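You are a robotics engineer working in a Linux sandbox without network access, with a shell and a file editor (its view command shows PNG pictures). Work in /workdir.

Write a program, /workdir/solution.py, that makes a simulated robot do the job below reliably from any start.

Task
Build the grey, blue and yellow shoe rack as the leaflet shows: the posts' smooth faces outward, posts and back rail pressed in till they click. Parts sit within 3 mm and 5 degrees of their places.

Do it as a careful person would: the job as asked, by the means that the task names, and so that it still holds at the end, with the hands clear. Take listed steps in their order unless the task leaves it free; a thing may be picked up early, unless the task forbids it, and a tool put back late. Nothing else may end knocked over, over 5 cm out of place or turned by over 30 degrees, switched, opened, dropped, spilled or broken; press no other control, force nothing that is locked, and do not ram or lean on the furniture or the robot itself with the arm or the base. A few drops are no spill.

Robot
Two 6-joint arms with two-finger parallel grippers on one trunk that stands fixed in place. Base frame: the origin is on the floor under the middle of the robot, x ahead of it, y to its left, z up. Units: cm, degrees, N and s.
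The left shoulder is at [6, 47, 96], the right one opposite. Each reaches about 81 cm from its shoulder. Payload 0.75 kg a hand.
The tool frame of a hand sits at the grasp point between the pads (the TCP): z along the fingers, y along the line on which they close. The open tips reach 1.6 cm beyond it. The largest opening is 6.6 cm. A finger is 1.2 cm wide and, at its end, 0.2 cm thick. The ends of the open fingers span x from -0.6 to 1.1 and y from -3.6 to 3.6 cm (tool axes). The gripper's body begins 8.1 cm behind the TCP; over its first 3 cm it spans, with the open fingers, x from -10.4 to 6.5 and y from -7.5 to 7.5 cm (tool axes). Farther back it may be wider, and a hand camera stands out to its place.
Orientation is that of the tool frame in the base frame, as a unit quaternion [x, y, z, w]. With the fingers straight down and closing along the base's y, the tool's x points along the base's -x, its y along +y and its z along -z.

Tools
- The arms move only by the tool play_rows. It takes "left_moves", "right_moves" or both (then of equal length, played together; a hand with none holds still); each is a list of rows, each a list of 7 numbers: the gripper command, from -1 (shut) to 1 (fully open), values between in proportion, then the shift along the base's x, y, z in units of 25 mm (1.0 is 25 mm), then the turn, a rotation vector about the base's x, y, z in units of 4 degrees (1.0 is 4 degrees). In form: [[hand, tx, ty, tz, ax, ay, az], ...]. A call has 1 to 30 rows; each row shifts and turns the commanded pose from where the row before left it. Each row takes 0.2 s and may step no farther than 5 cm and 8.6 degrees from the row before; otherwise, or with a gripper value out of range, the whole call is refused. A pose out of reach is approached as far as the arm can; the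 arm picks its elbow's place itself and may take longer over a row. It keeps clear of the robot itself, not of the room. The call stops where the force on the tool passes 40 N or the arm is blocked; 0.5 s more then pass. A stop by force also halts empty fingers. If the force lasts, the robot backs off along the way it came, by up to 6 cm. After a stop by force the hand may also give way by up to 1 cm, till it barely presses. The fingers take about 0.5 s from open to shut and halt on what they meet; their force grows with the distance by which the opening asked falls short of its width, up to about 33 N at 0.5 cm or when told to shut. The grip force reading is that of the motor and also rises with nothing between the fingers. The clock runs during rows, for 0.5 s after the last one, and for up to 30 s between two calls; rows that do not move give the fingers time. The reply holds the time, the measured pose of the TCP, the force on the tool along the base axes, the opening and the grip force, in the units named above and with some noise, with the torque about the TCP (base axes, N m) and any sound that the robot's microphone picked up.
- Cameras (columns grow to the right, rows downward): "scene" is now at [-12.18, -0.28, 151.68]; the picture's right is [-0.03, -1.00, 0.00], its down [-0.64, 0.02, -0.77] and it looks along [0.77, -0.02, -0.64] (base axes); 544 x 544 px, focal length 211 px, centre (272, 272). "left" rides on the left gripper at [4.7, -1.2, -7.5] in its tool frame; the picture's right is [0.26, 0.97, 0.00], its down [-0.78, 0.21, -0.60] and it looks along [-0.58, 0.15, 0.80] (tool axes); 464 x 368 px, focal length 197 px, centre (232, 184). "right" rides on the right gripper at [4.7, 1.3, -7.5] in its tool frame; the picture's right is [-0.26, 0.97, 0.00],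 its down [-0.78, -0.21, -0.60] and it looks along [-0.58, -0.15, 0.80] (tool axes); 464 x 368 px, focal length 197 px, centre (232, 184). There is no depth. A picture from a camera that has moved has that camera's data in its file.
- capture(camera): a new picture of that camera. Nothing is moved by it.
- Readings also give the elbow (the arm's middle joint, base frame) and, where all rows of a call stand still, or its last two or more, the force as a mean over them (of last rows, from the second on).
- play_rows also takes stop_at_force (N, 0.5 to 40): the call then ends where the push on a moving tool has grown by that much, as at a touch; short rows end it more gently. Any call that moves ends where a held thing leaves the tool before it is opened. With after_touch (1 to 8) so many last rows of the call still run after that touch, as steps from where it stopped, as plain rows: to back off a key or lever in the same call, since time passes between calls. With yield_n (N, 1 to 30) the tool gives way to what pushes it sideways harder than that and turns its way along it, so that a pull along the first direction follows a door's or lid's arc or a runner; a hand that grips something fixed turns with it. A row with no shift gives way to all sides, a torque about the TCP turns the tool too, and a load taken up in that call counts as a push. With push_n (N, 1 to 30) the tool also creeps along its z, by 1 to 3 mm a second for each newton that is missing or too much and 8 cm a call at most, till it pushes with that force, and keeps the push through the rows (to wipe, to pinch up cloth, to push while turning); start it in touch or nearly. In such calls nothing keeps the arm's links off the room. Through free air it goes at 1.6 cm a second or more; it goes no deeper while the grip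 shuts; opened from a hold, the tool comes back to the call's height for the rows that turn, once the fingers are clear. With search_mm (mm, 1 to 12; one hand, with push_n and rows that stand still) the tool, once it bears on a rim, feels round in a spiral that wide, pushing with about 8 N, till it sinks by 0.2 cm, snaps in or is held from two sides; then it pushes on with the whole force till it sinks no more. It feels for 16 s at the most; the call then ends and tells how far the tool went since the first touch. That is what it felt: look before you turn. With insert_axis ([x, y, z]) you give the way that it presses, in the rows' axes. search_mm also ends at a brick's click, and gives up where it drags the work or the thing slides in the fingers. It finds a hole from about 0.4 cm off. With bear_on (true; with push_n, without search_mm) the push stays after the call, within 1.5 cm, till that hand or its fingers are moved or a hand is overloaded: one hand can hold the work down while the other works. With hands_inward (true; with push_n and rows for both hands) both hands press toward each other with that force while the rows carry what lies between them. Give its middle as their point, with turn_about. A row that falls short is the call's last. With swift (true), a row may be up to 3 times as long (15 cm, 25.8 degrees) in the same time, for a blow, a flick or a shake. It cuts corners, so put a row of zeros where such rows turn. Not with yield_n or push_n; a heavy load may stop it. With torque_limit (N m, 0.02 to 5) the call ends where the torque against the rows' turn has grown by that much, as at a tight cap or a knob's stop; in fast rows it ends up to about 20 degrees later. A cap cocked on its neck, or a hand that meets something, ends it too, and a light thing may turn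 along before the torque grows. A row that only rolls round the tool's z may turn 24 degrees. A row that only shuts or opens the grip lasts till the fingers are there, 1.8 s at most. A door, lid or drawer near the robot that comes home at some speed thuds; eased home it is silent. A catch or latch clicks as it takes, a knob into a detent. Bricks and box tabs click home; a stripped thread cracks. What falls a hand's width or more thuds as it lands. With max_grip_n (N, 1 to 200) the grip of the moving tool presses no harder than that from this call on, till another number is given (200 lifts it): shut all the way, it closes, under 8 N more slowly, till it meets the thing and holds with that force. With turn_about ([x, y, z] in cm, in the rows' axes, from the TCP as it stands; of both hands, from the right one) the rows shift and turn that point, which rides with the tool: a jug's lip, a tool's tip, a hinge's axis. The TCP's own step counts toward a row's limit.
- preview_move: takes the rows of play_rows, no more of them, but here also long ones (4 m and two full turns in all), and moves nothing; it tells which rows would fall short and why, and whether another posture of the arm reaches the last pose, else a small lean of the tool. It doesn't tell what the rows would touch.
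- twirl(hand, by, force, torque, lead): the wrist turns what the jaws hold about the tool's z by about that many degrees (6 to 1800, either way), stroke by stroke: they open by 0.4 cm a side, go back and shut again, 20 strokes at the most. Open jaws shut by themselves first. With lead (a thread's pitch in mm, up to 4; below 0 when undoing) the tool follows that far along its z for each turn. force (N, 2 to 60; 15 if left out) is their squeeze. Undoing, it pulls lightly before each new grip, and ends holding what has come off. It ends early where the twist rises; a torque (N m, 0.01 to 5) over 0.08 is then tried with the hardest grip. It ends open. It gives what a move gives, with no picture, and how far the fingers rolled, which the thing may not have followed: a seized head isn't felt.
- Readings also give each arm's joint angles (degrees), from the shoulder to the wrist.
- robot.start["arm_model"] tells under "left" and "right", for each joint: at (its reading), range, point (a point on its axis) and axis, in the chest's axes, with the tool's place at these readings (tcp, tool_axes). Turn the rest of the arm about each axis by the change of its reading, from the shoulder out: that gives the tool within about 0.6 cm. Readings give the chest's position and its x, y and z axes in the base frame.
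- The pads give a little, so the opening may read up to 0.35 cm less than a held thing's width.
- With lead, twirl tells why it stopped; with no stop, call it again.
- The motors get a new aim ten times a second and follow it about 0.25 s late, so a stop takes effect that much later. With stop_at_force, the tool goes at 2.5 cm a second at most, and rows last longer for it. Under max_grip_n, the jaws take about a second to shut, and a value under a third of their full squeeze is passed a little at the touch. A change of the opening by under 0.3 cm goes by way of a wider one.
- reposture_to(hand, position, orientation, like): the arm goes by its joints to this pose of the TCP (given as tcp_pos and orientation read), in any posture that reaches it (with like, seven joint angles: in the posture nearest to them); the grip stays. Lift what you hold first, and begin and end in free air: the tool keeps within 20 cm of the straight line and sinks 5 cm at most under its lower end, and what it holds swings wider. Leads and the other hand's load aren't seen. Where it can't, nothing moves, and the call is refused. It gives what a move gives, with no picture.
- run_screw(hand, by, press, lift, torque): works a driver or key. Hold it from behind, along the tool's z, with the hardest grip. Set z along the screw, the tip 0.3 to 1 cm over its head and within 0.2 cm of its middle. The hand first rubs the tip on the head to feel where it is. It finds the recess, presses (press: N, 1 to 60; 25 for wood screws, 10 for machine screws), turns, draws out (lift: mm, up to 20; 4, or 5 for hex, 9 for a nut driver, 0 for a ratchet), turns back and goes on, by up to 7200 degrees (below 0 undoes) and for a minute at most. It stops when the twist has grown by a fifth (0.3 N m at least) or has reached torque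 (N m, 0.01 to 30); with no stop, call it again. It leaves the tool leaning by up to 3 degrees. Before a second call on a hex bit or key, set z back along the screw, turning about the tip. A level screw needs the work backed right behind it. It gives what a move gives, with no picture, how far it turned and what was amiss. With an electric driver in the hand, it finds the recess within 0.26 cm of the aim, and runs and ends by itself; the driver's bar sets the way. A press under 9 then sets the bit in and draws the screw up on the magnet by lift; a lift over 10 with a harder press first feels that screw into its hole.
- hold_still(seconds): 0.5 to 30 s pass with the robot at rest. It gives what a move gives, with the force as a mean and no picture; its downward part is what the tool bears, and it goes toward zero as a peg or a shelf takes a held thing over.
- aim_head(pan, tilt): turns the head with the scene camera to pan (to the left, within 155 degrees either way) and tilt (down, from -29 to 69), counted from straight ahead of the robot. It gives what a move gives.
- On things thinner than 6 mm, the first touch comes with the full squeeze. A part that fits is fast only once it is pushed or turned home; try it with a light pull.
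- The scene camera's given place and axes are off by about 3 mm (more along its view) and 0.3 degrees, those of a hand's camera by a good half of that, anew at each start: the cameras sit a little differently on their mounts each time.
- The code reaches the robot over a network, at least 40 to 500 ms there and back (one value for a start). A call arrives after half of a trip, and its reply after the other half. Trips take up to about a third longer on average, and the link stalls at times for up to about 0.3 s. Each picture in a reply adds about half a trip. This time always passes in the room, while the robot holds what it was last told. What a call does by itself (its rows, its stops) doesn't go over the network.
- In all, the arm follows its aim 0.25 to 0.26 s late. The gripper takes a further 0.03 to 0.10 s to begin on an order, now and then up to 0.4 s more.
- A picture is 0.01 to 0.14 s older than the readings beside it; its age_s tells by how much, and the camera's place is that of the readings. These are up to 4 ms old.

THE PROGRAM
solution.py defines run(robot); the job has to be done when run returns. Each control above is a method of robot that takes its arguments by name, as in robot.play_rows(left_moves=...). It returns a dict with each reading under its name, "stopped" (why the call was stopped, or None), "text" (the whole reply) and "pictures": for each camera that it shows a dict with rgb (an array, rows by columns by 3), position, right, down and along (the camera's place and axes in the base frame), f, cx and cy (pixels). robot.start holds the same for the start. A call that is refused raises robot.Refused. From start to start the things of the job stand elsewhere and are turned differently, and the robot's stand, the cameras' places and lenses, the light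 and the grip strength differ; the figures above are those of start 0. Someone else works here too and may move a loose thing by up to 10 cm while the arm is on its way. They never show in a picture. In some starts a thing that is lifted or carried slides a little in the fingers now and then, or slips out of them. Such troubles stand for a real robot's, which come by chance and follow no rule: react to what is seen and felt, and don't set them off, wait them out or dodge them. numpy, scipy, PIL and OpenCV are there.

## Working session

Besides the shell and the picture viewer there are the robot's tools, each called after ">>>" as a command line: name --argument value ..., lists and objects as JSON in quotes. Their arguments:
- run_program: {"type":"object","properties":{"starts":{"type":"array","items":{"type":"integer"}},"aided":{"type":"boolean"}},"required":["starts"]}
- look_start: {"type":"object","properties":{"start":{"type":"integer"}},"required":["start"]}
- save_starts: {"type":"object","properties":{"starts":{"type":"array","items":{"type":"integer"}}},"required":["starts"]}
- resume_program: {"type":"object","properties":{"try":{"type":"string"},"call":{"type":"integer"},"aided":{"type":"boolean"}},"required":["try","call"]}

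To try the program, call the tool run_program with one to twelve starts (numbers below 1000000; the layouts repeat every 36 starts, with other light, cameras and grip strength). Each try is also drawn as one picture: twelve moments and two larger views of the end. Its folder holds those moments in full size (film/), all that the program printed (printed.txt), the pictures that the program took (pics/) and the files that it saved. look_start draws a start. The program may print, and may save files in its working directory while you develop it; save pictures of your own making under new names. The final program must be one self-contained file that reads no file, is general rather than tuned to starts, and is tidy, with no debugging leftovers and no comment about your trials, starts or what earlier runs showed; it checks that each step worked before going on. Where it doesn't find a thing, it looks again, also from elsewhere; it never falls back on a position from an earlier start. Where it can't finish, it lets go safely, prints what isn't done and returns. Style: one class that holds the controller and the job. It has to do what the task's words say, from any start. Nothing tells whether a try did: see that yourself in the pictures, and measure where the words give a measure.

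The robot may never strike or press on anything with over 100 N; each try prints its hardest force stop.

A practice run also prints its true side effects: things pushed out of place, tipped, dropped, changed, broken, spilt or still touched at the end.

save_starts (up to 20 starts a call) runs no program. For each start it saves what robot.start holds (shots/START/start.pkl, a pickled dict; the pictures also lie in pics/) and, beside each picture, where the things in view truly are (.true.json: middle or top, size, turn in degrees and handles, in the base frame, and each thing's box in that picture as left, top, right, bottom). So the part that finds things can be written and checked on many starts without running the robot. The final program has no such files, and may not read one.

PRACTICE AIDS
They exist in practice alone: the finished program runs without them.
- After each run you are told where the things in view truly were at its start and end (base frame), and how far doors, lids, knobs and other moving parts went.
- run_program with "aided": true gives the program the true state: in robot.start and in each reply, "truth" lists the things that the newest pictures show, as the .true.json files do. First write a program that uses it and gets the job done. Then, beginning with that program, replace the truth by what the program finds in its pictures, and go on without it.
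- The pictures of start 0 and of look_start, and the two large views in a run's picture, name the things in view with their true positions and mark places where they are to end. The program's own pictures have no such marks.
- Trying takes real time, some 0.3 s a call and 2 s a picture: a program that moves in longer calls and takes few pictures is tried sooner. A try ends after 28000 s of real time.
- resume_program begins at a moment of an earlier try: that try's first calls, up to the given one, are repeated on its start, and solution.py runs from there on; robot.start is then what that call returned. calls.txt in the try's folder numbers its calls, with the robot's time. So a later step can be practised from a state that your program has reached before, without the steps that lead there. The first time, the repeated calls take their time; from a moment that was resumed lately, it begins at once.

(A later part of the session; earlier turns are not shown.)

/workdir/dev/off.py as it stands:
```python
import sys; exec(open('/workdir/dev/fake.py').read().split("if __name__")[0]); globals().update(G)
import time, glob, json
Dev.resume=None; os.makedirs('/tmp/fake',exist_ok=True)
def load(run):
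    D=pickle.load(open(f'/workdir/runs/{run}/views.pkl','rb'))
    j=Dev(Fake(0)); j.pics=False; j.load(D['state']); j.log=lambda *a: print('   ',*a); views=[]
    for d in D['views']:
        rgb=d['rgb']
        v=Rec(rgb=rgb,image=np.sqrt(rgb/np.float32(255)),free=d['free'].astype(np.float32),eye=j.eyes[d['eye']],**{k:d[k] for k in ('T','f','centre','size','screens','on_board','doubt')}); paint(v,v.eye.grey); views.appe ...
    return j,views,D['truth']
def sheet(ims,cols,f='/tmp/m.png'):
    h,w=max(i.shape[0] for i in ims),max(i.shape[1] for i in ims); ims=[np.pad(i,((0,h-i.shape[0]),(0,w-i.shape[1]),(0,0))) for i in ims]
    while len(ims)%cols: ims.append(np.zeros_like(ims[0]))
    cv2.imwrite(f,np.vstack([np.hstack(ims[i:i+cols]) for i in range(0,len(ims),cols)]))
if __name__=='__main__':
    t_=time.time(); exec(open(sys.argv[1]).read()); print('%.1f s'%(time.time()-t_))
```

```bash
cd /workdir; cat src/j_find.py dev/tail.py dev/plan.py; cat /tmp/t.py
```

```text
    # ------------------------------------------------------------ finding loose parts

    def top_shelf(self):
        shelves = [thing for thing in self.things.values() if thing.kind == 'shelf' and (thing.fitted or thing is self.base)]
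        return max(shelves, key=lambda shelf: self.pose(shelf)[2, 3])

    def evidence(self, view, colour):
        """Per pixel, how much speaks for (to 1) or against (to -1) an unknown part of that colour."""
        kit = np.maximum.reduce([view.colours[name] for name in ('grey', 'blue', 'yellow')])
        value = 1.3 * view.colours[colour] + 0.7 * kit - 1
        (alike, unlike), shelf = np.zeros((2, *value.shape), np.uint8), self.top_shelf()
        for thing in self.things.values():
            if thing.known:
                (alike if thing.colour == colour else unlike)[silhouette(view, thing.shape, self.pose(thing)) > 0] = 1
        value[cv2.dilate(alike, np.ones((5, 5))) > 0] = 0
        # Against its own colour, on the table or on a shelf, a part shows only by its shading.
        shade = cv2.GaussianBlur(view.image[..., 1], (0, 0), 1) + 0.02
        odd = lambda level: 1.6 * cv2.dilate(ramp(np.abs(shade / level - 1), 0.04, 0.09), np.ones((3, 3))) * view.colours[colour] - 0.6
        if colour == 'grey':
            level = cv2.medianBlur((240 * cv2.dilate(shade, np.ones((9, 9)))).astype(np.uint8), 41) / np.float32(240)
            bare = (cv2.dilate(alike, np.ones((5, 5))) == 0) & (cv2.erode(unlike, np.ones((3, 3))) == 0)
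            value[bare] = np.minimum(value, odd(np.maximum(level - 0.04, shade)))[bare]
            value = np.minimum(value, 1 - cv2.dilate(view.colours['blue'], np.ones((5, 5))))
        if colour == shelf.colour:
            top = silhouette(view, mesh([block(-11.6, 11.6, -11.8, 11.8, -0.1, 0)]), self.pose(shelf))
            for thing in self.things.values():
                if thing.known and thing.colour == colour and thing is not shelf:
                    top &= 1 - cv2.dilate(silhouette(view, thing.shape, self.pose(thing)), np.ones((5, 5)))
            top = cv2.erode(top, np.ones((3, 3))) * view.free > 0
            if top.any():
                value[top] = odd(np.median(shade[top]))[top]
        return cv2.dilate(value, np.ones((2, 2) if view.eye.parent is None else (3, 3))) * view.free

    def unexplained(self, views, thing, shunned):
        """Lines above the table along which something of a thing's colour lies that isn't known, the surest first."""
        self.renew(views)
        height = max(17, int(self.pose(self.top_shelf())[2, 3] - TABLE) + 6)
        grid = np.mgrid[-27:42, -68:48, 0:height].transpose(1, 2, 3, 0)
        points, volume = apply(self.board.T, grid.reshape(-1, 3)), np.full(grid.shape[:3], -0.5)
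        values = []
        for view in views:
            X = apply(inv(view.T), points)
            uv = pixels(view, X).reshape(len(grid), -1, 2)
            values.append((lookup(self.evidence(view, thing.colour), uv) * inside(view, uv, 1)).reshape(-1) * (X[:, 2] > 5))
        some = np.flatnonzero((sum(np.maximum(value, 0) for value in values) > 0.8) & (points[:, 0] > 22))
        if len(some):
            some = some[clearance(points[some, None], 0, joined([self.keep_out(), *shunned, *self.solids(SIDES).values()]), 1) > -0.4]
        some = some[np.argsort(-sum(value[some] for value in values))[:4000]]
        if not len(some):
            return []
        values = np.array([value[some] * in_sight(view, points[some]) for view, value in zip(views, values)])
        volume.flat[some] = np.maximum((values + np.minimum(values, 0)).sum(0) / (np.abs(values).sum(0) + 1), -0.5)
        volume, lines = gaussian_filter(volume, 0.5), []
        for slopes in ((0, 12), (30, 50), (72, 85)):
            middle, way, score = best_line(volume, KINDS[thing.kind].length, slopes, self.rng)
            across = unit(np.cross(way, np.cross(EZ + 0.01 * EX, way)))
            lines.append((score, self.board.T @ frame(grid[0, 0, 0] + middle, np.column_stack([across, np.cross(way, across), way]))))
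        lines.sort(key=lambda line: -line[0])
        self.log('lines', *['%.2f' % line[0] for line in lines])
        return [spine for score, spine in lines if score > max(0.25, 0.7 * lines[0][0])]

    def clearest(self, views, thing, T, count):
        """The views that show most of a thing at a pose."""
        points = apply(T, thing.shape.V[::7])
        merits = [in_sight(view, points, [thing.name]).mean() ** 2 / max(norm(view.T[:3, 3] - points.mean(0)), 22) for view in views]
        return [views[k] for k in np.argsort(merits)[::-1][:count]]

    def turned_fits(self, views, thing, spines):
        """Fits of a long part that lies along the z axis of a spine: either end first, and rolled every way. Best first."""
        back, fits = inv(KINDS[thing.kind].spine), []
        views = self.clearest(views, thing, spines[0] @ back, 4)
        along = lambda T, cov: np.kron(np.eye(2), T[:3, :3]) @ cov @ np.kron(np.eye(2), T[:3, :3].T)
        for spine in spines:
            poses = [spine @ frame(rotation=rot((flip, 0, 0)) @ rot((0, 0, roll))) @ back for flip in (0, 180) for roll in range(0, 360, 45)]
            fits += [self.fit(views[:3], thing, T, along(spine, spread((1.0, 0.7, 1.0), (5, 6, 14)))) for T in poses]
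        for count, size in ((8, 0.5), (6, 0.25)):
            fits = sorted(fits, key=lambda fit: -fit.support)[:count]
            fits = [self.fit(views, thing, fit.T, along(fit.T @ inv(back), spread(size, (7 * size, 7 * size, 20 * size)))) for fit in fits]
        for fit in fits:
            ribs, weight = sum(ribs_agree(s.view, thing, s.T) for s in fit.sights) if thing.kind != 'rail' else (0, 0)
            ribs /= max(weight, 0.3)
            fit.merit = fit.support + 0.12 * np.sign(ribs) * ramp(abs(ribs), 0.008, 0.025) - 0.5 * (1 - ramp(fit.painted, 0.1, 0.5))
        distinct = []
        for fit in sorted(fits, key=lambda fit: -fit.merit):
            if all(norm(gap(fit.T, better.T)[1]) > 25 for better in distinct):
                distinct.append(fit)
        return distinct

    def view_near(self, spot, near):
        """A picture of a spot by an empty hand, the nearer one if it can."""
        for hand in sorted(SIDES, key=lambda hand: norm(shoulder(hand) - spot)):
            if not self.arms[hand].held:
                try:
                    if abs(spot[1] - self.arms[other(hand)].T[1, 3]) < 30:
                        self.park(other(hand))
                    return [self.view_of(hand, spot, near)]
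                except Trouble:
                    continue
        return []

    def find(self, thing, views):
        """Find a loose post or rail by its colour, and fit it to close pictures. Adds the pictures to the views."""
        last, shunned, tried = self.centre(thing), [], []
        grid = [apply(self.board.T, (x, y, 2)) for x in (-12, 4, 20) for y in (-54, -34, -16, 4, 26)]
        spots = [last, last] + sorted(grid, key=lambda spot: norm(spot - last))
        while spots and len(tried) < 10:
            spines = self.unexplained(views, thing, shunned) if len(views) > 1 else []
            if not spines:
                self.log('nothing', thing.name)
                views += self.view_near(spots.pop(0), 26)
                continue
            spot = spines[0][:3, 3]
            before = sum(norm(spot - earlier) < 5 for earlier in tried)
            tried.append(spot)
            views += self.view_near(spot, 20) + self.view_near(spot, 20)
            spines = [spine for spine in self.unexplained(views, thing, shunned) if norm(spine[:3, 3] - spot) < 9]
            if not spines:
                self.log('vanished', thing.name, spot)
                continue
            best, *rivals = self.turned_fits(views, thing, spines)
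            self.log('found', thing.name, apply(inv(self.board.T), spot), *['%.2f/%.2f/%.1f' % (f.support, f.merit, f.painted) for f in [best, *rivals[:2]]])
            if min(best.support, best.merit) > 0.66 - 0.04 * before and all(best.merit - fit.merit > 0.07 - 0.035 * before for fit in rivals):
                self.rest(thing, best.T, spread(0.25, 2.5))
                return
            if before >= 2:
                shunned.append(boxes((-3, 3, -3, 3, -8, 8), spines[0]))
        raise Trouble(f'the {thing.name} is not to be found')


# ================================================================ development aids
import pickle, time, os, traceback
np.set_printoptions(precision=2, suppress=True, linewidth=170)
cv2.setNumThreads(1)
import sys, types
sys.modules['recmod'] = types.ModuleType('recmod'); sys.modules['recmod'].Rec = Rec; Rec.__module__ = 'recmod'
DOWN = np.diag([-1., 1, -1])


class Recorder:
    def __init__(s, robot):
        s.robot, s.start, s.calls, s.Refused = robot, robot.start, [], robot.Refused
        s.truth = {}; s.alltruth = []; s.note(robot.start)
    def note(s, r):
        if r.get('truth'):
            s.truth = r['truth']
            for t in s.truth:
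                if 'centre' in t and not any(t['name'] == u['name'] and norm(np.subtract(t['centre'], u['centre'])) < .3 for u in s.alltruth): s.alltruth.append(t)
    def __getattr__(s, name):
        def call(**k):
            r = getattr(s.robot, name)(**k); s.note(r)
            s.calls.append((name, k, {a: ({c: {x: y for x, y in p.items() if x != 'rgb'} for c, p in b.items()} if a == 'pictures' else b) for a, b in r.items()}))
            return r
        return call


def extra(reply):
    return ' | '.join(l for l in reply['text'].split('\n') if not l.startswith(('left_', 'right_', 'chest', 'head pan', 'time_s', 'left joints', 'right joints')))


def draw(v, items, sc=1, gam=0.8):
    im = (255 * (v.rgb[:, :, ::-1] / 255.) ** gam).astype(np.uint8)
    im[v.free < 0.5] //= 2
    im = cv2.resize(im, None, fx=sc, fy=sc, interpolation=cv2.INTER_CUBIC)
    for body, T, col in items:
        s = outline(v, body, T, 3 / sc); X, uv, n, _ = placed(v, T, s, np.zeros(3))
        p = np.round((uv[s.kind != 1] + 0.5) * sc - 0.5).astype(int); im[p[:, 1], p[:, 0]] = col
    return im


class Dev(ShoeRackJob):
    pics = True
    def __init__(s, robot):
        s.seen = []; s.t0 = time.process_time(); s.view_items = None
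        s.states = {}; s.n0 = 0
        if s.resume:
            s.robot, s.rng = Recorder(robot), np.random.default_rng(1); s.n0 = s.resume[1]
            s.load(pickle.load(open('/workdir/runs/%s/log.pkl' % s.resume[0], 'rb'))['states'][s.resume[1]]); s.reply = robot.start
        else: super().__init__(Recorder(robot))
    resume = None
    def state(s):
        keep = {k: v for k, v in vars(s).items() if k not in ('robot', 'rng', 'seen', 't0', 'view_items', 'states', 'n0', 'reply', 'log')}
        heavy = [(n, {k: vars(n).pop(k) for k in ('shape', 'solid', 'picture') if k in vars(n)}) for n in s.nodes]
        out = pickle.dumps(keep)
        for n, h in heavy: vars(n).update(h)
        return out
    def load(s, state):
        vars(s).update(pickle.loads(state))
        for t in s.things.values(): t.shape, t.solid = KINDS[t.kind].shape, KINDS[t.kind].solid
    def mark(s, *a):
        s.states[s.n()] = s.state(); s.log('MARK', *a)
    def n(s): return len(s.robot.calls) + s.n0
    def sight(s, view, things, *a, **k):
        out = super().sight(view, things, *a, **k)
        arm = view.eye.parent
        s.seen.append(dict(n=s.n(), cam=view.eye.name.split()[0], T=view.T, post=s.pose(view.eye), mount=view.eye.mount, grey=view.eye.grey,
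                           arms={h: (a.q, a.side, a.width, a.held and a.held.name) for h, a in s.arms.items()},
                           sights=[dict(name=x.body.name, T=x.T, expected=x.expected, pivot=x.pivot, info=x.info, pull=x.pull, support=x.support, count=x.count, holes=x.holes) for x in out]))
        if s.pics:
            items = [(x.body, x.T, (0, 0, 255) if x.support >= .55 else (255, 0, 255)) for x in out]
            s.view_items = items + (s.view_items[1] if s.view_items and s.view_items[0] is view else []); im = draw(view, s.view_items); s.view_items = (view, s.view_items)
            os.makedirs('dbg', exist_ok=True); cv2.imwrite('dbg/%03d.jpg' % s.n(), im, [cv2.IMWRITE_JPEG_QUALITY, 92])
        return out
    def log(s, *a):
        with open('notes.txt', 'a') as f: print('[%d]' % s.n(), *a, file=f)
    def look(s, camera, *things):
        s.states[-s.n() - 1] = (camera, [t.name for t in things], s.state())
        out = super().look(camera, *things)
        s.log('look', camera, *['%s n%d s%.2f d%s' % (x.body.name, x.count, x.support, twist_to(x.expected, x.T, x.pivot).round(1).tolist()) for x in out])
        return out
    def play(s, hand, rows, **o):
        r = super().play(hand, rows, **o)
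        if extra(s.reply) or r: s.log('play', hand, o, r, extra(s.reply))
        return r
    def take(s, hand, thing, grip):
        g = grips_of(thing.kind); s.log('take', hand, thing.name, g.T[grip][:3, 3], g.T[grip][:3, 2], g.width[grip])
        super().take(hand, thing, grip); s.log('  width', s.arms[hand].width)
    def snap(s, camera):
        v = super().snap(camera)
        if s.pics: os.makedirs('dbg', exist_ok=True); cv2.imwrite('dbg/%03d.png' % s.n(), v.rgb[:, :, ::-1].astype(np.uint8))
        return v
    def dump(s):
        pickle.dump(dict(calls=s.robot.calls, seen=s.seen, states=s.states, n0=s.n0, things={n: s.pose(t) for n, t in s.things.items()}), open('log.pkl', 'wb'))
        print('cpu %.0f s, %d calls, time %.0f' % (time.process_time() - s.t0, s.n(), s.reply['time_s']))
    def errors(s):
        tr = s.robot.alltruth; b = [t for t in tr if t['name'] == 'rack parts board']
        if not b: return
        off = np.r_[s.board.T[:2, 3] - b[0]['centre'][:2], s.board.T[2, 3] - 74.9]
        for th in s.things.values():
            if th.kind in ('corner post', 'rail') and th.known and norm(th.T[:3, 3] - HOLDERS[th.name][:3, 3]) > .5:
                c = apply(s.pose(th), {'corner post': (-2.0, 0, 6.49), 'rail': (0, -1.85, 1.53)}[th.kind]) - off
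                t = min([t for t in tr if t['name'].replace('back ', '') in th.name], key=lambda t: norm(c - t['centre']))
                s.log('ERR', th.name, '%.1f tilt %.0f/%d yaw %.0f/%d' % (norm(c - t['centre']), tilt_of(s.pose(th)), t['tilt'], yaw_of(s.pose(th)), t['yaw']))
    def keep(s, views, name='views.pkl'):
        out = [dict(rgb=v.rgb.astype(np.uint8), free=v.free > .5, eye=v.eye.name.split()[0], **{k: getattr(v, k) for k in ('T', 'f', 'centre', 'size', 'screens', 'on_board', 'doubt')}) for v in views]
        pickle.dump(dict(views=out, state=s.state(), truth=s.robot.alltruth), open(name, 'wb'))


def run(robot):
    job = Exp(robot)
    try:
        job.go()
    except Exception:
        job.log(traceback.format_exc()[-1500:]); print(traceback.format_exc().split('\n')[-2])
    job.dump()
exec(open('/workdir/dev/off.py').read().split("if __name__=='__main__':\n    t_")[0])
def show(j,th,plan):
    g=grips_of(th.kind); return '%.1f '%plan.cost+' > '.join('%s(%.0f,%.0f,%.0f|%s w%.0f)'%(h[0],*g.T[i][:3,3],' '.join('%.1f'%v for v in g.T[i][:3,2]),g.width[i]) for h,i in [(x.hand,x.grip) for x in plan.steps])
def state(run):
    j=Dev(Fake(0)); j.pics=False; j.load(pickle.load(open(f'/workdir/runs/{run}/views.pkl','rb'))['state']); j.log=lambda *a: 0; return j
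def holders(bx,by):
    j=state('026_start5'); j.board.T=upright(bx,by,74.9)
    for n,T in HOLDERS.items(): j.things[n].T=T
    return j
def goals_for(th,T): return [T,T@leant(KINDS[th.kind].entries[0],.5)] if th.kind!='shelf' else [T,frame(3*EZ)@T]
def sim(j,tag,verbose=False,dx=-4,dy=3,yaw=90):
    W=j.board.T; j.base.T=upright(dx,np.clip(-W[1,3],-dy,dy),1.7,yaw); S=j.pose(j.base); out=[]
    def do(names,sites):
        names=list(names); sites=list(sites)
        while names:
            best=None
            for nm in names:
                for i,T in enumerate(sites):
                    try: p=j.plan_grips(j.things[nm],goals_for(j.things[nm],T))
                    except Trouble: continue
                    if best is None or p.cost<best[0].cost: best=p,nm,i
            if best is None:
                nm,i=names[0],0; th=j.things[nm]; pick=min(j.pick_costs(h,th,3)[0].min() for h in SIDES); put=min(j.tool_costs(h,th,goals_for(th,sites[0]),grips_of(th.kind).T,grips_of(th.kind).width).min() for h in SIDES)
                out.append(' -%s%s'%('p' if pick>99 else '-','g' if put>99 else '-')); verbose and print(' ',nm,'none')
            else: p,nm,i=best; out.append('%4.1f'%p.cost); verbose and print(' ',nm,(inv(W)@sites[i])[:2,3].round(),show(j,j.things[nm],p))
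            j.things[nm].T=inv(W)@sites.pop(i); names.remove(nm)
    for c,nx in (('grey','blue'),('blue','yellow')):
        do([f'{c} corner post {i}' for i in (1,2)],[S@corner_site(s) for s in (1,-1)])
        do([f'{c} side post {i}' for i in (1,2)],[S@side_site(s) for s in (1,-1)])
        S=S@frame((0,0,14.83)); do([nx+' shelf'],[S]); out.append('|')
    do(['yellow rail'],[S@frame((0,DEEP,0))])
    print(tag,W[:2,3].round(0),' '.join(out),flush=True)
if __name__=='__main__':
    t_=time.time(); exec(sys.argv[1]); print('%.1f s'%(time.time()-t_))
def diag(j,th,grips=None,poses=None):
    P=grips or grips_of(th.kind).picks; out=[]; sol=j.solids([th.name,*SIDES]); sol['table']=boxes([(25,120,-110,110,0,TABLE)]); sol['keep']=j.keep_out()
    for h in SIDES:
        T=(poses[0] if poses else j.pose(th))@P.T; q=joints_for(h,T); sl=np.minimum(slack(q),slack(joints_for(h,backed(T,BACK)))); ok=np.flatnonzero(sl>2)
        if not len(ok): k=sl.argmax(); out.append('%s: slack %.0f q%s'%(h[0],sl.max(),q[k].round())); continue
        R=np.zeros((len(ok),len(sol)))
        for w in np.unique(P.width[ok]):
            m=P.width[ok]==w; sp=hand_spheres(h,opening_for(w)); sp=sp+np.outer(0.25*ramp(-sp[:,2],-1,1)+0.55*ramp(-sp[:,2],2,8),(0,0,0,1))
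            for i,so in enumerate(sol.values()): R[m,i]=room_for(h,q[ok[m]],sp,so,1.5)
        k=R.min(1).argmax(); out.append('%s: %d reach, room %.2f %s w%.1f way %s'%(h[0],len(ok),R[k].min(),list(sol)[R[k].argmin()],P.width[ok[k]],T[ok[k],:3,2].round(1)))
    return ' | '.join(out)
if __name__=='__main__' and 'only' not in dir():
  for n in (0,5,11,19,21,22,25,26,29,32):
    j=state('026_start%d'%n); o=[]
    for th in j.things.values():
        if th.name in HOLDERS and norm(th.T[:3,3]-HOLDERS[th.name][:3,3])>.5:
            
            for d in range(4):
                c=[j.pick_costs(h,th,d)[0] for h in SIDES]; m=min(x.min() for x in c)
                if m<99: break
            o.append('%s d%d %.1f(%d)'%(th.name[0]+th.name[-1],d,m,sum(np.isfinite(x).sum() for x in c)))
            if m>99: print('   ',n,th.name,j.centre(th).round(),diag(j,th))
    print(n,*o)

  for b in ((51,10),(56,-12),(56,10)):
    j=holders(*b); W=j.board.T; j.base.T=upright(-4,np.clip(-W[1,3],-3,3),1.7,90); S=j.pose(j.base)
    for k,sd in ((1,1),(2,-1)): j.things['grey corner post %d'%k].T=inv(W)@S@corner_site(sd)
    th=j.things['grey side post 1']
    for sd in (1,-1): G=S@side_site(sd); print(b,G[:2,3].round(),diag(j,th,grips_of('side post'),[G]),[min(j.tool_costs(h,th,[G,G@leant(e,.5)],grips_of('side post').T,grips_of('side post').width).min() for h in SIDES).round(1) for e in KINDS['side post'].entries])
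```

```bash
cd /workdir; cat src/b_see.py
```

```text
# ---------------------------------------------------------------- pictures

def ramp(value, low, high):
    return np.clip((value - low) / (high - low), 0, 1)


def camera_pose(picture):
    left, _, right = np.linalg.svd(np.column_stack([picture['right'], picture['down'], picture['along']]))
    return frame(picture['position'], left @ right)


def lens_of(picture):
    return Rec(f=picture['f'], centre=np.array([picture['cx'], picture['cy']]) - 0.5, size=np.array(picture['rgb'].shape[1::-1]))


def guess_grey(picture, bluish):
    """A first idea of the grey plastic's colour, from the cast on the robot's own dark parts."""
    rgb = picture['rgb'].astype(np.float32)
    cast = rgb[(rgb.max(2) > 20) & (rgb.max(2) < 80)].mean(0) + 3
    return (165 * cast / cast[1] * np.exp([-bluish, 0, bluish])).astype(np.float32)


def make_view(picture, grey):
    """A picture prepared for fitting; grey is the plastic's colour as this camera sees it."""
    rgb = picture['rgb']
    view = Rec(rgb=rgb, image=np.sqrt(rgb / np.float32(255)), T=camera_pose(picture), free=np.ones(rgb.shape[:2], np.float32),
               screens={}, **vars(lens_of(picture)))
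    paint(view, grey)
    return view


def paint(view, grey):
    """Work out for every pixel how well it matches each of the kit's colours."""
    red, green, blue = (np.log(cv2.GaussianBlur(view.rgb.astype(np.float32), (0, 0), 0.7) + 3) - np.log(grey + 3)).transpose(2, 0, 1)
    cool, fresh = blue - red, 2 * green - red - blue
    is_blue = ramp(cool, 0.25, 0.5)
    is_yellow = ramp(-cool, 0.4, 0.55) * ramp(fresh, 0.3, 0.48)
    # A dark face takes on the warmth of what is round it.
    in_shade = ramp(np.exp(blue) - np.exp(red), -0.22, -0.14) * ramp(-green, 0.5, 0.8)
    is_grey = np.maximum(ramp(cool - 0.15 * np.maximum(green, -0.4), -0.12, -0.03), in_shade)
    is_grey *= (1 - is_blue) * ramp(-fresh, -0.5, -0.3) * ramp(green, -2.0, -1.5)
    is_grey *= 1 - ramp(view.rgb.min(2).astype(np.float32), 238, 250)
    is_wood = ramp(-cool, 0.25, 0.36) * (1 - is_yellow) * ramp(green, -1.0, -0.7) * ramp(fresh, -0.1, 0.0)
    dark = ramp(cv2.dilate(green, np.ones((9, 9))) - green, 0.2, 0.6)
    colours = {'blue': is_blue, 'yellow': is_yellow, 'grey': is_grey, 'wood': is_wood, 'hole': dark}
    view.colours = {name: value.astype(np.float32) for name, value in colours.items()}
    blurred.cache_clear()


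def clear_of_fingers(view, mount, width):
    """Mask of a hand camera's picture that leaves out its own fingers."""
    rings = ((1.6, -0.45, 0.85, 0, 0.25), (-4.4, -2.3, 2.6, 0.2, 2.2), (-5.6, -2.5, 2.6, 0.4, 2.4), (-7.5, -2, 2, 0.4, 2.4))
    free = np.ones(view.size[::-1], np.uint8)
    for s in (1, -1):
        corners = [(x, s * (width / 2 + y), z) for z, x0, x1, y0, y1 in rings for x in (x0, x1) for y in (y0, y1)]
        cv2.fillConvexPoly(free, cv2.convexHull(np.round(pixels(view, apply(inv(mount), corners))).astype(np.int32)), 0)
    return cv2.erode(free, np.ones((9, 9))).astype(np.float32)


@lru_cache(maxsize=56)
def blurred(view, name, scale):
    """A colour map, or the stack of edge maps for eight directions, smoothed over so many pixels."""
    if name != 'edges':
        return cv2.GaussianBlur(view.colours[name] * view.free, (0, 0), scale)
    if scale:
        return cv2.GaussianBlur(blurred(view, name, 0), (0, 0), scale)
    smooth = cv2.GaussianBlur(view.image, (0, 0), 0.8)
    gx, gy = cv2.Sobel(smooth, -1, 1, 0) / 8, cv2.Sobel(smooth, -1, 0, 1) / 8
    xx, xy, yy = [np.einsum('ijk,ijk->ij', a, b) for a, b in ((gx, gx), (gx, gy), (gy, gy))]
    strength = np.sqrt(xx + yy)
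    thin = strength / (0.012 + cv2.dilate(strength, np.ones((5, 5))))
    weight = thin ** 2 * view.free / np.maximum(np.hypot(xx - yy, 2 * xy), 1e-9)
    angle = np.arange(8) * np.pi / 4
    turns = np.array([np.cos(angle), np.sin(angle)], np.float32)
    return (255 * np.maximum(np.dstack([(xx - yy) * weight, 2 * xy * weight]) @ turns, 0) ** 2).astype(np.uint8)


def pixels(view, points):
    """Picture coordinates of points given in the camera's frame."""
    return points[..., :2] / np.maximum(points[..., 2:], 0.3) * view.f + view.centre


def lookup(image, uv):
    shape = uv.shape[:-1]
    if not uv.size:
        return np.zeros(shape + image.shape[2:], np.float32)
    grid = np.clip(uv, -9, 9999).astype(np.float32).reshape(-1, shape[-1], 2)
    return cv2.remap(image, grid, None, cv2.INTER_LINEAR, borderMode=cv2.BORDER_REPLICATE).reshape(shape + image.shape[2:])


def inside(view, uv, margin=4):
    return np.all((uv > margin) & (uv < view.size - 1 - margin), -1)


def biggest_patch(view, colour, height, low, high):
    """Middle of the largest patch of a colour within bounds on a level plane."""
    x, y = np.meshgrid(np.arange(low[0], high[0], 0.5), np.arange(low[1], high[1], 0.5))
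    uv = pixels(view, apply(inv(view.T), np.dstack([x, y, np.full_like(x, height)])))
    mask = (lookup(view.colours[colour], uv) > 0.5) & inside(view, uv)
    mask = cv2.morphologyEx(cv2.morphologyEx(mask.astype(np.uint8), cv2.MORPH_CLOSE, np.ones((3, 3))), cv2.MORPH_OPEN, np.ones((13, 13)))
    count, _, stats, middles = cv2.connectedComponentsWithStats(mask)
    if count < 2:
        raise Trouble(f'no {colour} shelf is to be seen')
    return np.r_[low + 0.5 * middles[1 + stats[1:, 4].argmax()], height]


def select(samples, keep):
    return Rec(**{name: value[keep] for name, value in vars(samples).items()})


def depth_at(view, shape, T, uv):
    """Depth of a mesh (at pose T in the base frame) along the rays through the pixels; inf where they miss it."""
    depth = np.full(len(uv), np.inf)
    T = inv(view.T) @ T
    X, some = apply(T, shape.V), np.arange(len(uv))
    if X[:, 2].min() > 0.5:
        corners = pixels(view, X)
        some = np.flatnonzero(np.all((uv >= corners.min(0)) & (uv <= corners.max(0)), 1))
    if not len(some) or X[:, 2].max() < 0:
        return depth
    tri, normal = X[shape.F], shape.N @ T[:3, :3].T
    offset = np.sum(normal * tri[:, 0], 1)
    keep = (offset < 0) & (tri[:, :, 2].max(1) > 0)
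    tri, normal, offset = tri[keep], normal[keep], offset[keep]
    rays = np.column_stack([(uv[some] - view.centre) / view.f, np.ones(len(some))]).astype(np.float32)
    sides = np.cross(np.roll(tri, -1, 1), tri).astype(np.float32)
    i, k = np.nonzero((rays @ sides[:, 0].T >= 0) & (rays @ sides[:, 1].T >= 0) & (rays @ sides[:, 2].T >= 0))
    np.minimum.at(depth, some[i], offset[k] / np.minimum(np.sum(rays[i] * normal[k], 1), -1e-9))
    return depth


def in_sight(view, points, skip=()):
    """Which points lie in the picture with no known thing, other than those to skip, in front of them."""
    X = apply(inv(view.T), points)
    uv = pixels(view, X)
    seen = inside(view, uv) & (X[:, 2] > 2) & (lookup(view.free, uv) > 0.9)
    screens = [solid for name, solid in view.screens.items() if name not in skip]
    if screens and seen.any():
        seen[seen] = ~shadowed(view.T[:3, 3], points[seen], joined(screens))
    return seen


RIM, CREASE, HOLE = range(3)


def outline(view, body, T, spacing):
    """Points along those edges of a body at pose T that the view shows."""
    shape, C = body.shape, inv(view.T) @ T
    eye = inv(C)[:3, 3]
    A, B = shape.V[shape.index[:, 0]], shape.V[shape.index[:, 1]]
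    front_l, front_r = np.sum((eye - A) * shape.left, 1) > 0, np.sum((eye - A) * shape.right, 1) > 0
    rim = front_l != front_r
    a, b = apply(C, A), apply(C, B)
    edges = np.flatnonzero((rim | (shape.sharp & front_l)) & (np.maximum(a[:, 2], b[:, 2]) > 2))
    a, b = a[edges], b[edges]
    length = norm(np.cross(b - a, unit(a + b))) * view.f / np.maximum((a[:, 2] + b[:, 2]) / 2, 5)
    length *= np.where(shape.mark[edges], max(1.0, spacing / 1.5), 1)
    count = np.diff(np.floor(np.r_[0, np.cumsum(length)] / spacing + 0.5)).astype(int)
    edge = np.repeat(edges, count)
    t = (np.arange(count.sum()) - np.repeat(np.cumsum(count) - count, count) + 0.5) / np.repeat(count, count)
    samples = Rec(point=A[edge] + t[:, None] * (B - A)[edge], edge=edge, t=t,
                  along=unit(B - A)[edge] * np.where(front_l[edge], 1, -1)[:, None],
                  kind=np.where(shape.mark[edge], HOLE, np.where(rim[edge], RIM, CREASE)))
    X, uv, normal, _ = placed(view, T, samples, np.zeros(3))
    seen = in_sight(view, apply(T, samples.point), [body.name])
    some = np.flatnonzero(seen)
    beside = uv + 0.3 * normal * (samples.kind == RIM)[:, None]
    seen[some] = depth_at(view, shape, T, beside[some]) > X[some, 2] * 0.99 - 0.1
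    return select(samples, seen)


def placed(view, T, samples, pivot):
    """Camera coordinates, pixels and outward normals of outline points, and how the points move along
    those normals as the body shifts (cm) and turns (degrees) about the pivot."""
    C = inv(view.T) @ T
    X = apply(C, samples.point)
    uv = pixels(view, X)
    tangent = unit(pixels(view, X + 0.01 * samples.along @ C[:3, :3].T) - uv)
    normal = np.column_stack([-tangent[:, 1], tangent[:, 0]])
    depth = np.maximum(X[:, 2:], 0.5)
    pull = np.column_stack([normal, -np.sum(normal * X[:, :2], 1) / depth[:, 0]]) * view.f / depth @ view.T[:3, :3].T
    return X, uv, normal, np.hstack([pull, np.radians(np.cross(apply(T, samples.point) - pivot, pull))])


def measure(view, colour, kind, uv, normal, reach):
    """Offset along the normal to the best edge within reach of each point, and the trust put in it."""
    offsets = np.arange(-reach - 2, reach + 2.01, 0.5)
    line, aside = uv[:, None] + offsets[:, None] * normal[:, None], normal[:, None, ::-1] * (1, -1)
    middle, flank_a, flank_b = (lookup(view.image, line + k * aside) for k in (0, 1, -1))
    profile = (middle + flank_a + flank_b) / 3
    step = profile[:, 2:] - profile[:, :-2]
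    strength = norm(step)
    peak = (strength[:, 3:-3] >= strength[:, 4:-2]) & (strength[:, 3:-3] >= strength[:, 2:-4])
    match = lookup(view.colours[colour], line)
    fitting = np.where((kind == RIM)[:, None], 0.35 + 0.65 * match[:, :-8] * (1 - 0.5 * match[:, 8:]), 0.7)
    fitting = np.where((kind == HOLE)[:, None], step[:, 3:-3].sum(-1) > 0, fitting)
    skew = norm(flank_a - flank_b)[:, 4:-4] / 2
    value = ramp(strength[:, 3:-3] - skew, 0.008, 0.05) * peak * fitting
    k = (value * np.exp(-(offsets[4:-4] / reach) ** 2)).argmax(1)
    i = np.arange(len(k))
    a, b, c = strength[i, k + 2], strength[i, k + 3], strength[i, k + 4]
    return offsets[k + 4] + np.clip(0.25 * (a - c) / np.minimum(a - 2 * b + c, -1e-6), -0.3, 0.3), value[i, k]


def stirred(T, twists, pivot):
    """Poses that come of T by twists (shift in cm, turn in degrees about the pivot, base axes)."""
    R = Rotation.from_rotvec(twists[..., 3:], degrees=True).as_matrix()
    return frame(pivot + twists[..., :3] + R @ (T[:3, 3] - pivot), R @ T[:3, :3])


def twist_to(T, goal, pivot):
    R = goal[:3, :3] @ T[:3, :3].T
    return np.r_[goal[:3, 3] - pivot - R @ (T[:3, 3] - pivot), rotvec(R)]


def search(sights, cov, rng, count=2000):
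    """Move the sights (a body at pose T in a view, each) together, within their joint spread cov,
    to where outlines and colours match best. Tells whether there was room to search."""
    outlines = [outline(s.view, s.body, s.T, 3) for s in sights]
    outlines = [select(samples, samples.kind != CREASE) for samples in outlines]
    shares = np.sqrt([len(samples.kind) for samples in outlines])
    if shares.max() < 3:
        return False
    sets, effect = [], np.zeros_like(cov)
    for k, (s, samples) in enumerate(zip(sights, outlines)):
        samples = select(samples, rng.permutation(len(samples.kind))[:int(180 * shares[k] / shares.sum())])
        if len(samples.kind):
            _, _, normal, slope = placed(s.view, s.T, samples, s.pivot)
            effect[6 * k:6 * k + 6, 6 * k:6 * k + 6] = slope.T @ slope
            sets.append((k, s, samples, normal))
    total, root = sum(len(samples.kind) for _, _, samples, _ in sets), np.linalg.cholesky(cov)
    power, ways = np.linalg.eigh(root.T @ effect @ root / total)
    if power.sum() < 1.5:
        return False
    power, ways = power[power > 0.1], (root @ ways[:, power > 0.1]).T.reshape(-1, len(sights), 6)
    cloud = rng.normal(size=(count if power.sum() > 25 else count // 3, len(power)))
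    cloud *= rng.uniform(0.5, 1.5, (len(cloud), 1))
    cloud[0] = 0
    for scale in [s for s in (6, 4, 3, 2, 1.4, 1, 1) if s <= max(np.sqrt(power.sum()) / 2.2, 1)]:
        score = -0.004 * total * np.sum(cloud ** 2, 1)
        for k, s, samples, normal in sets:
            score += likeness(s.view, s.body.colour, stirred(s.T, cloud @ ways[:, k], s.pivot), samples, normal, scale)
        best = cloud[np.argsort(-score)[:20]]
        steps = rng.normal(size=(600, len(power))) * rng.uniform(0.3, 1.6, (600, 1)) / np.sqrt(3 + 5 * power / scale ** 2)
        cloud = np.vstack([best, np.repeat(best, 30, 0) + steps])
    for k, s in enumerate(sights):
        s.T = stirred(s.T, best[0] @ ways[:, k], s.pivot)
    return True


def likeness(view, colour, poses, samples, normal, scale):
    """For each pose, how well the outline's points meet edges and the body's colour, at a blur of scale pixels."""
    C = (inv(view.T) @ poses).astype(np.float32)
    x, y, z = (C[:, k, :3] @ samples.point.T.astype(np.float32) + C[:, k, 3:] for k in range(3))
    z = view.f / np.maximum(z, 1)
    (cx, cy), (width, height) = view.centre.tolist(), view.size.tolist()
    u, v = np.clip(x * z + cx, 0, width - 1), np.clip(y * z + cy, 0, height - 1)
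    rim, (du, dv) = samples.kind == RIM, (normal.T * (scale + 0.6)).astype(np.float32)
    paint_map = blurred(view, colour, 0.7 * scale)
    score = cv2.remap(paint_map, u - du, v - dv, cv2.INTER_LINEAR) - 0.8 * cv2.remap(paint_map, u + du, v + dv, cv2.INTER_LINEAR)
    score = score @ rim.astype(np.float32)
    if not rim.all():
        score += 1.5 * cv2.remap(blurred(view, 'hole', scale), u[:, ~rim], v[:, ~rim], cv2.INTER_LINEAR).sum(1)
    turn = np.round(np.arctan2(dv, du) * 8 / np.pi).astype(np.int32) % 8
    cell = ((v + 0.5).astype(np.int32) * width + (u + 0.5).astype(np.int32)) * 8 + turn
    return score + 1.5 / 255 * (1 + 0.8 * scale) ** 0.7 * blurred(view, 'edges', 0.8 * scale).take(cell).sum(1)


def refine(sights, cov, reaches=(3, 2.5, 2, 1.5)):
    """Least-squares fit of the sights' outlines to the edges, with the joint spread cov about their expected
    poses. Notes in each what its picture tells (info, pull) and the share of its outline that found an edge."""
    outlines = [outline(s.view, s.body, s.T, 2.5) for s in sights]
    prior = np.linalg.inv(cov)
    for reach in reaches:
        for s, samples in zip(sights, outlines):
            _, uv, normal, s.slope = placed(s.view, s.T, samples, s.pivot)
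            s.offset, s.trust = measure(s.view, s.body.colour, samples.kind, uv, normal, reach)
            # Neighbouring points err alike, so a long outline counts for less than its number of points.
            s.weight = s.trust * np.where(samples.kind == CREASE, 0.3, 1) / (0.7 + 0.004 * s.trust.sum())
        start = np.concatenate([twist_to(s.expected, s.T, s.pivot) for s in sights])
        change = np.zeros((len(sights), 6))
        for _ in range(4):
            for s, step in zip(sights, change):
                weighted = s.slope.T * s.weight / (1 + ((s.offset - s.slope @ step) / (0.4 * reach)) ** 2) ** 2
                s.info, s.pull = weighted @ s.slope, weighted @ s.offset
            change = np.linalg.solve(block_diag(*[s.info for s in sights]) + prior,
                                     np.concatenate([s.pull for s in sights]) - prior @ start).reshape(-1, 6)
        for s, step in zip(sights, change):
            s.T, s.pull, s.offset = stirred(s.T, step, s.pivot), s.pull - s.info @ step, s.offset - s.slope @ step
    for s, samples in zip(sights, outlines):
        hit = (np.abs(s.offset) < 1) * ramp(s.trust, 0, 0.3)
        main, holes = samples.kind != CREASE, samples.kind == HOLE
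        _, uv, normal, _ = placed(s.view, s.T, samples, s.pivot)
        s.painted = lookup(s.view.colours[s.body.colour], uv - 1.5 * normal)[main].sum()
        s.count, s.support, s.holes = main.sum(), hit[main].sum() / max(main.sum(), 1), np.array([hit[holes].sum(), holes.sum()])


def silhouette(view, shape, T):
    """Mask of the pixels that a mesh covers."""
    mask, X = np.zeros(view.size[::-1], np.uint8), apply(inv(view.T) @ T, shape.V)
    corners = np.round(np.clip(pixels(view, X), -3000, 3000) * 4).astype(np.int32)
    front = np.sum((shape.N @ (view.T[:3, :3].T @ T[:3, :3]).T) * X[shape.F[:, 0]], 1) < 0
    for face in shape.F[front & (X[shape.F, 2].min(1) > 0.3)]:
        cv2.fillConvexPoly(mask, corners[face], 1, shift=2)
    return mask


def best_line(volume, length, slopes, rng):
    """Middle (in cells), direction and mean value of the line that lies best in a volume, at one of the slopes."""
    ways = np.array([rot((0, 0, yaw)) @ rot((0, -slope, 0)) @ EX for slope in slopes for yaw in range(0, 360, 10 + slope // 3)])
    middles = rng.permutation(np.argwhere(volume >= min(0.5 * volume.max(), volume.max())))[:1500]
    steps = np.round(ways[:, None] * np.linspace(-0.5, 0.5, 13)[:, None] * length).astype(int)
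    cells = np.clip(middles[:, None, None] + steps, 0, np.array(volume.shape) - 1)
    score = volume[cells[..., 0], cells[..., 1], cells[..., 2]].mean(-1)
    i, k = np.unravel_index(score.argmax(), score.shape)
    middle, way, cells = middles[i], ways[k], np.argwhere(volume > 0.4 * score[i, k])
    for _ in range(2):
        along = (cells - middle) @ way
        near = cells[(np.abs(along) < length / 2 + 1) & (norm(cells - middle - np.outer(along, way)) < 2.8)]
        if len(near) > 20:
            weights = volume[tuple(near.T)] ** 2
            middle = weights @ near / weights.sum()
            way = np.linalg.eigh(np.cov(near.T, aweights=weights) + 8 * np.outer(ways[k], ways[k]))[1][:, 2]
    return middle, way, score[i, k]


def ribs_agree(view, thing, T):
    """Evidence, and its weight, that a post shows ribs where its inner face would be and none on its smooth one."""
    eye = apply(inv(T), view.T[:3, 3])
    facing = unit(eye - (0, 0, 6.5))[0]
    weight = ramp(abs(facing), 0.4, 0.7) * ramp(-norm(eye), -50, -30)
    points = apply(T, [(-0.05 if facing > 0 else -WALL, y, z) for y in (-0.5, 0, 0.5) for z in np.arange(2.0, 11.5, 0.4)])
    points = points[in_sight(view, points, [thing.name])]
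    if len(points) < 30 or not weight:
        return np.zeros(2)
    uv = [pixels(view, apply(inv(view.T), points + step * T[:3, 2])) for step in (-0.35, 0, 0.35)]
    before, at, after = (np.log(lookup(view.image, spot).mean(1) + 0.05) for spot in uv)
    return np.array([np.abs(before + after - 2 * at).mean() * np.sign(-facing), 1]) * weight
```

```bash
cd /workdir; cat dev/x7.py; echo ------; cat dev/x8.py; echo -----; cat dev/nt.sh dev/ed.py; cat dev/off.py; grep -h "width" runs/0[12]*/notes.txt | sort | awk '{print $3}' | sort -n | uniq -c | tr '\n' ' '; ls runs | tr '\n' ' '
```

```text
class Exp(Dev):
    resume = ('021_start39', 213)
    def go(s):
        T = s.things; shelf, blue = T['grey shelf'], T['blue shelf']; site = frame((0, 0, POST + THICK))
        hand = blue.parent.name; eye = other(hand); arm = s.arms[hand]
        goal = lambda z, x=0, y=0, yaw=0: s.pose(shelf) @ site @ upright(x, y, z, yaw)
        tabs = np.array([(11.4, 11.9, 0), (-11.4, 11.9, 0), (12.1, -5.5, 0), (-12.1, -5.5, 0)])
        def rel():
            d = inv(goal(0)) @ s.pose(blue); return '%s %.1f %s' % (d[:2, 3].round(1), yaw_of(d), apply(d, tabs)[:, 2].round(1))
        def see(k=.6, d=.15): s.unsettle(blue, k); s.shaken(d); s.look(eye, shelf, blue)
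        rng = np.random.default_rng(0)
        for k in range(21):
            off = rng.normal(size=3) * (.15, .15, .4); mode = k % 3
            s.settle(hand, goal(2, *off) @ inv(blue.T), .15, 2, blue.T[:3, 3]); see(.3, 0)
            s.slide(hand, goal(1.8, *off) @ inv(blue.T)); s.slide(hand, goal(1.2, *off) @ inv(blue.T), .2); a = rel(); p0 = s.pose(shelf)
            t = np.linspace(0, 1, 28)[1:]; r = .55 * np.sin(np.pi * t) ** .5
            if mode == 0: z = 1.2 - 1.3 * t; opt = {}
            elif mode == 1: z = 1.2 + 0 * t; opt = dict(push_n=2, insert_axis=[0, 0, -1])
            else: z = np.maximum(1.2 - 3 * t, .6); opt = {}
            path = [goal(z[i], off[0] + r[i] * np.cos(t[i] * 6 * np.pi), off[1] + r[i] * np.sin(t[i] * 6 * np.pi), off[2]) @ inv(blue.T) for i in range(len(t))]
            s.follow(hand, joints_for(hand, np.array(path)), **opt); see()
            s.log('m%d' % mode, a, '->', rel(), 'rack', gap(p0, s.pose(shelf))[0].round(1)[:2], s.reply.get('heard') or '')
            s.slide(hand, moved(arm.T, (2.2 - (inv(goal(0)) @ s.pose(blue))[2, 3]) * EZ), .5); see()
------
class Exp(Dev):
    def rows_for(s, hand, path):
        arm = s.arms[hand]
        start, side, aims = arm.q, arm.side, [arm.q + FRICTION * arm.side]
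        for before, q in zip([start, *path], path):
            side = np.clip(side + np.sign(q - before) * ramp(np.abs(q - before), 0.02, 0.1) * 2, -1, 1)
            aims.append(q + FRICTION * side)
        poses = links(hand, np.array(aims) - arm.terms[:6] - arm.terms[6:]).T
        arm.side = side
        return [np.r_[arm.grip, sh / 2.5, t / 4].tolist() for sh, t in (gap(A, B) for A, B in zip(poses, poses[1:]))]
    def tool(s, hand, p):
        out = unit((shoulder(hand) - p) * (1, 1, 0))
        z = leaning(25, -out); x = unit(np.cross(np.cross(z, out), z)) * -1
        x = -x if s.flip else x
        return frame(p - 1.6 * z, np.column_stack([x, np.cross(z, x), z]))
    flip = False
    def go(s):
        s.begin(); s.calibrate()
        shelf = s.things['grey shelf']
        for trial, (force, width, turn) in enumerate([(3, 0, 45), (6, 0, 45), (3, 3, 45), (None, 0, 45)]):
            S = s.pose(shelf); W = s.pose(s.things['board']); c = S[:3, 3]; c2 = np.r_[apply(W, (0, .8, 0))[:2], c[2]] if trial else c
            paths = {}
            for hand in SIDES:
                t = np.linspace(0, 1, 25); a = np.radians(-90 * SIDES[hand] - turn / 2 + turn * t)
                P = c + t[:, None] * (c2 - c) + 9.5 * np.column_stack([np.cos(a), np.sin(a), 0 * a])
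                best = None
                for s.flip in (False, True):
                    Ts = np.array([s.tool(hand, p) for p in P]); sl = slack(joints_for(hand, Ts)).min()
                    if best is None or sl > best[0]: best = sl, Ts, s.flip
                paths[hand] = best[1]; s.log(hand, best[0], best[2])
                s.set_grip(hand, width); s.travel(hand, frame(4 * EZ) @ paths[hand][0])
            for hand in SIDES:
                s.look(hand, shelf); s.slide(hand, frame(1 * EZ) @ paths[hand][0]); s.slide(hand, frame((-.0 if force else -.6) * EZ) @ paths[hand][0], .3)
            f0 = [s.arms[h].force.copy() for h in SIDES]
            opt = dict(push_n=force, insert_axis=[0, 0, -1]) if force else {}
            rows = {h + '_moves': [np.r_[s.arms[h].grip, np.zeros(6)].tolist()] * 3 + s.rows_for(h, joints_for(h, frame((0 if force else -.6) * EZ) @ paths[h][1:])) for h in SIDES}
            try: s.take_in(s.robot.play_rows(**rows, **opt))
            except s.robot.Refused as e: s.log('refused', e)
            s.log('stroke', force, width, s.reply['stopped'], extra(s.reply), [(gap(paths[h][-1], s.arms[h].T)[0], s.arms[h].force) for h in SIDES], f0)
            for h in SIDES: s.slide(h, moved(s.arms[h].T, 6 * EZ))
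            shelf.T = moved(S, c2 - c, (0, 0, turn * .8)); s.loosen(shelf, spread((1, 1, 0), (0, 0, 12)))
            s.look('scene', shelf); s.shaken(.5); s.look('left', shelf)
            s.log('turned', wrap(yaw_of(s.pose(shelf)) - yaw_of(S)), s.pose(shelf)[:3, 3] - c2, [(t['centre'], t['yaw']) for t in s.robot.truth if t['name'] == 'grey rack shelf'])
-----
#!/bin/bash
# nt.sh run-prefix [grep -v pattern]
for r in /workdir/runs/$1*; do echo "== $(basename $r)"; grep -v -E "${2:-] look|None $}" $r/notes.txt | sed 's/{.*}//; s/  */ /g' | cut -c1-${W:-140}; done
def sub(f,a,b):
    f='/workdir/'+f; s=open(f).read(); assert s.count(a)==1,(f,a,s.count(a)); open(f,'w').write(s.replace(a,b))
def between(f,a,b,new):
    f='/workdir/'+f; s=open(f).read(); i=s.index(a); j=s.index(b,i) if b else len(s); open(f,'w').write(s[:i]+new+s[j:])
import sys; exec(open('/workdir/dev/fake.py').read().split("if __name__")[0]); globals().update(G)
import time, glob, json
Dev.resume=None; os.makedirs('/tmp/fake',exist_ok=True)
def load(run):
    D=pickle.load(open(f'/workdir/runs/{run}/views.pkl','rb'))
    j=Dev(Fake(0)); j.pics=False; j.load(D['state']); j.log=lambda *a: print('   ',*a); views=[]
    for d in D['views']:
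        rgb=d['rgb']
        v=Rec(rgb=rgb,image=np.sqrt(rgb/np.float32(255)),free=d['free'].astype(np.float32),eye=j.eyes[d['eye']],**{k:d[k] for k in ('T','f','centre','size','screens','on_board','doubt')}); paint(v,v.eye.grey); views.append(v)
    return j,views,D['truth']
def sheet(ims,cols,f='/tmp/m.png'):
    h,w=max(i.shape[0] for i in ims),max(i.shape[1] for i in ims); ims=[np.pad(i,((0,h-i.shape[0]),(0,w-i.shape[1]),(0,0))) for i in ims]
    while len(ims)%cols: ims.append(np.zeros_like(ims[0]))
    cv2.imwrite(f,np.vstack([np.hstack(ims[i:i+cols]) for i in range(0,len(ims),cols)]))
if __name__=='__main__':
    t_=time.time(); exec(open(sys.argv[1]).read()); print('%.1f s'%(time.time()-t_))
      2 0.0       2 0.51       1 0.54       1 0.56       1 0.58       1 0.6       1 0.61       3 0.62       3 0.63       5 0.64       6 0.65       2 0.66       7 0.67       1 0.68       3 0.69       1 0.7       2 0.71       2 0.74       2 0.75       1 0.84       1 1.01       1 1.06       1 1.09       1 1.65       1 1.67       1 1.68       1 1.69       1 3.56       1 3.61       1 3.65       1 3.96       1 3.97       1 3.99       2 4.05       1 4.08       1 4.09       1 4.13       1 4.19       1 4.24 003_start3 004_start5 005_start5 006_start3 007_start3 008_start3 009_start3 010_start3 010_start5 011_start34 012_start34 013_start0 013_start1 013_start10 013_start11 013_start2 013_start3 013_start34 013_start4 013_start5 013_start7 013_start8 013_start9 014_start3 014_start34 014_start5 015_start3 015_start5 016_start3 017_start3 017_start5 018_start13 018_start20 018_start23 018_start3 018_start30 018_start33 018_start34 018_start5 019_start20 019_start23 019_start3 019_start30 020_start3 020_start39 021_start39 022_start39 023_start3 023_start33 024_start0 024_start1 024_start10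 024_start11 024_start12 024_start19 024_start20 024_start21 024_start5 024_start7 024_start8 024_start9 025_start0 025_start10 025_start11 025_start19 025_start21 025_start22 025_start25 025_start26 025_start29 025_start32 025_start4 025_start8 026_start0 026_start11 026_start19 026_start21 026_start22 026_start25 026_start26 026_start29 026_start32 026_start5 
```

```bash
cd /workdir; grep -h "play" runs/*/notes.txt | sed 's/\[[0-9]*\] //; s/[0-9.-]\+/N/g' | sort | uniq -c | sort -rn | head -30 | cut -c1-330
```

```text
      9 play right {'push_n': N, 'insert_axis': [N, N, N], 'turn_about': [N, N, N]} None heard: snap
      8 play right {'push_n': N, 'insert_axis': [N, N, N]} None heard: snap
      5 play right {'push_n': N, 'search_mm': N, 'insert_axis': [N, N, N]} None the right tool went since the first touch: [N, N, N]
      4 play right {'turn_about': [N, N, N], 'push_n': N, 'insert_axis': [N, N, N]} None heard: snap
      4 play left {'turn_about': [N, N, N], 'push_n': N, 'insert_axis': [N, N, N]} None heard: snap
      3 play right {} None right hand out of reach, approached as far as the arm can: row N (row N: the arm would meet the robot's body; short by N cm and N degrees)
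      3 play right {} None right hand out of reach, approached as far as the arm can: row N (row N: joint N at its end (N is at the shoulder); short by N cm and N degrees)
      2 play right {'stop_at_force': N} stopped in row N (right hand): the force on the tool changed by as much as was asked; the commanded pose now lies on the row's line, as far along as the tool got stopped in row N (right hand): the force on the tool changed by as much as was asked; the commanded pose now lies on the row's l
      2 play left {'push_n': N, 'search_mm': N, 'insert_axis': [N, N, N]} None the left tool went since the first touch: [N, N, N]
      2 play left {'push_n': N, 'insert_axis': [N, N, N]} None left hand out of reach, approached as far as the arm can: row N (row N: the arm would meet the robot's body; short by N cm and N degrees)
      1 play right {} None stops so far: N, the hardest at N N
      1 play right {} None right hand out of reach, approached as far as the arm can: row N (row N: the arm can't take that pose from this posture; short by N cm and N degrees)
      1 play right {} None heard: thud, thud
      1 play right {} None heard: thud
      1 play left {} None stops so far: N, the hardest at N N
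      1 play left {'stop_at_force': N} stopped in row N (left hand): the force on the tool changed by as much as was asked; the commanded pose now lies on the row's line, as far along as the tool got stopped in row N (left hand): the force on the tool changed by as much as was asked; the commanded pose now lies on the row's line
      1 play left {'push_n': N, 'search_mm': N, 'insert_axis': [N, N, N]} stopped in row N (left hand): it sank and bears again, or is held from two sides; the commanded pose is now the measured one the left tool went since the first touch: [N, N, N] | heard: snap | stopped in row N (left hand): it sank and bears again, or is he
```

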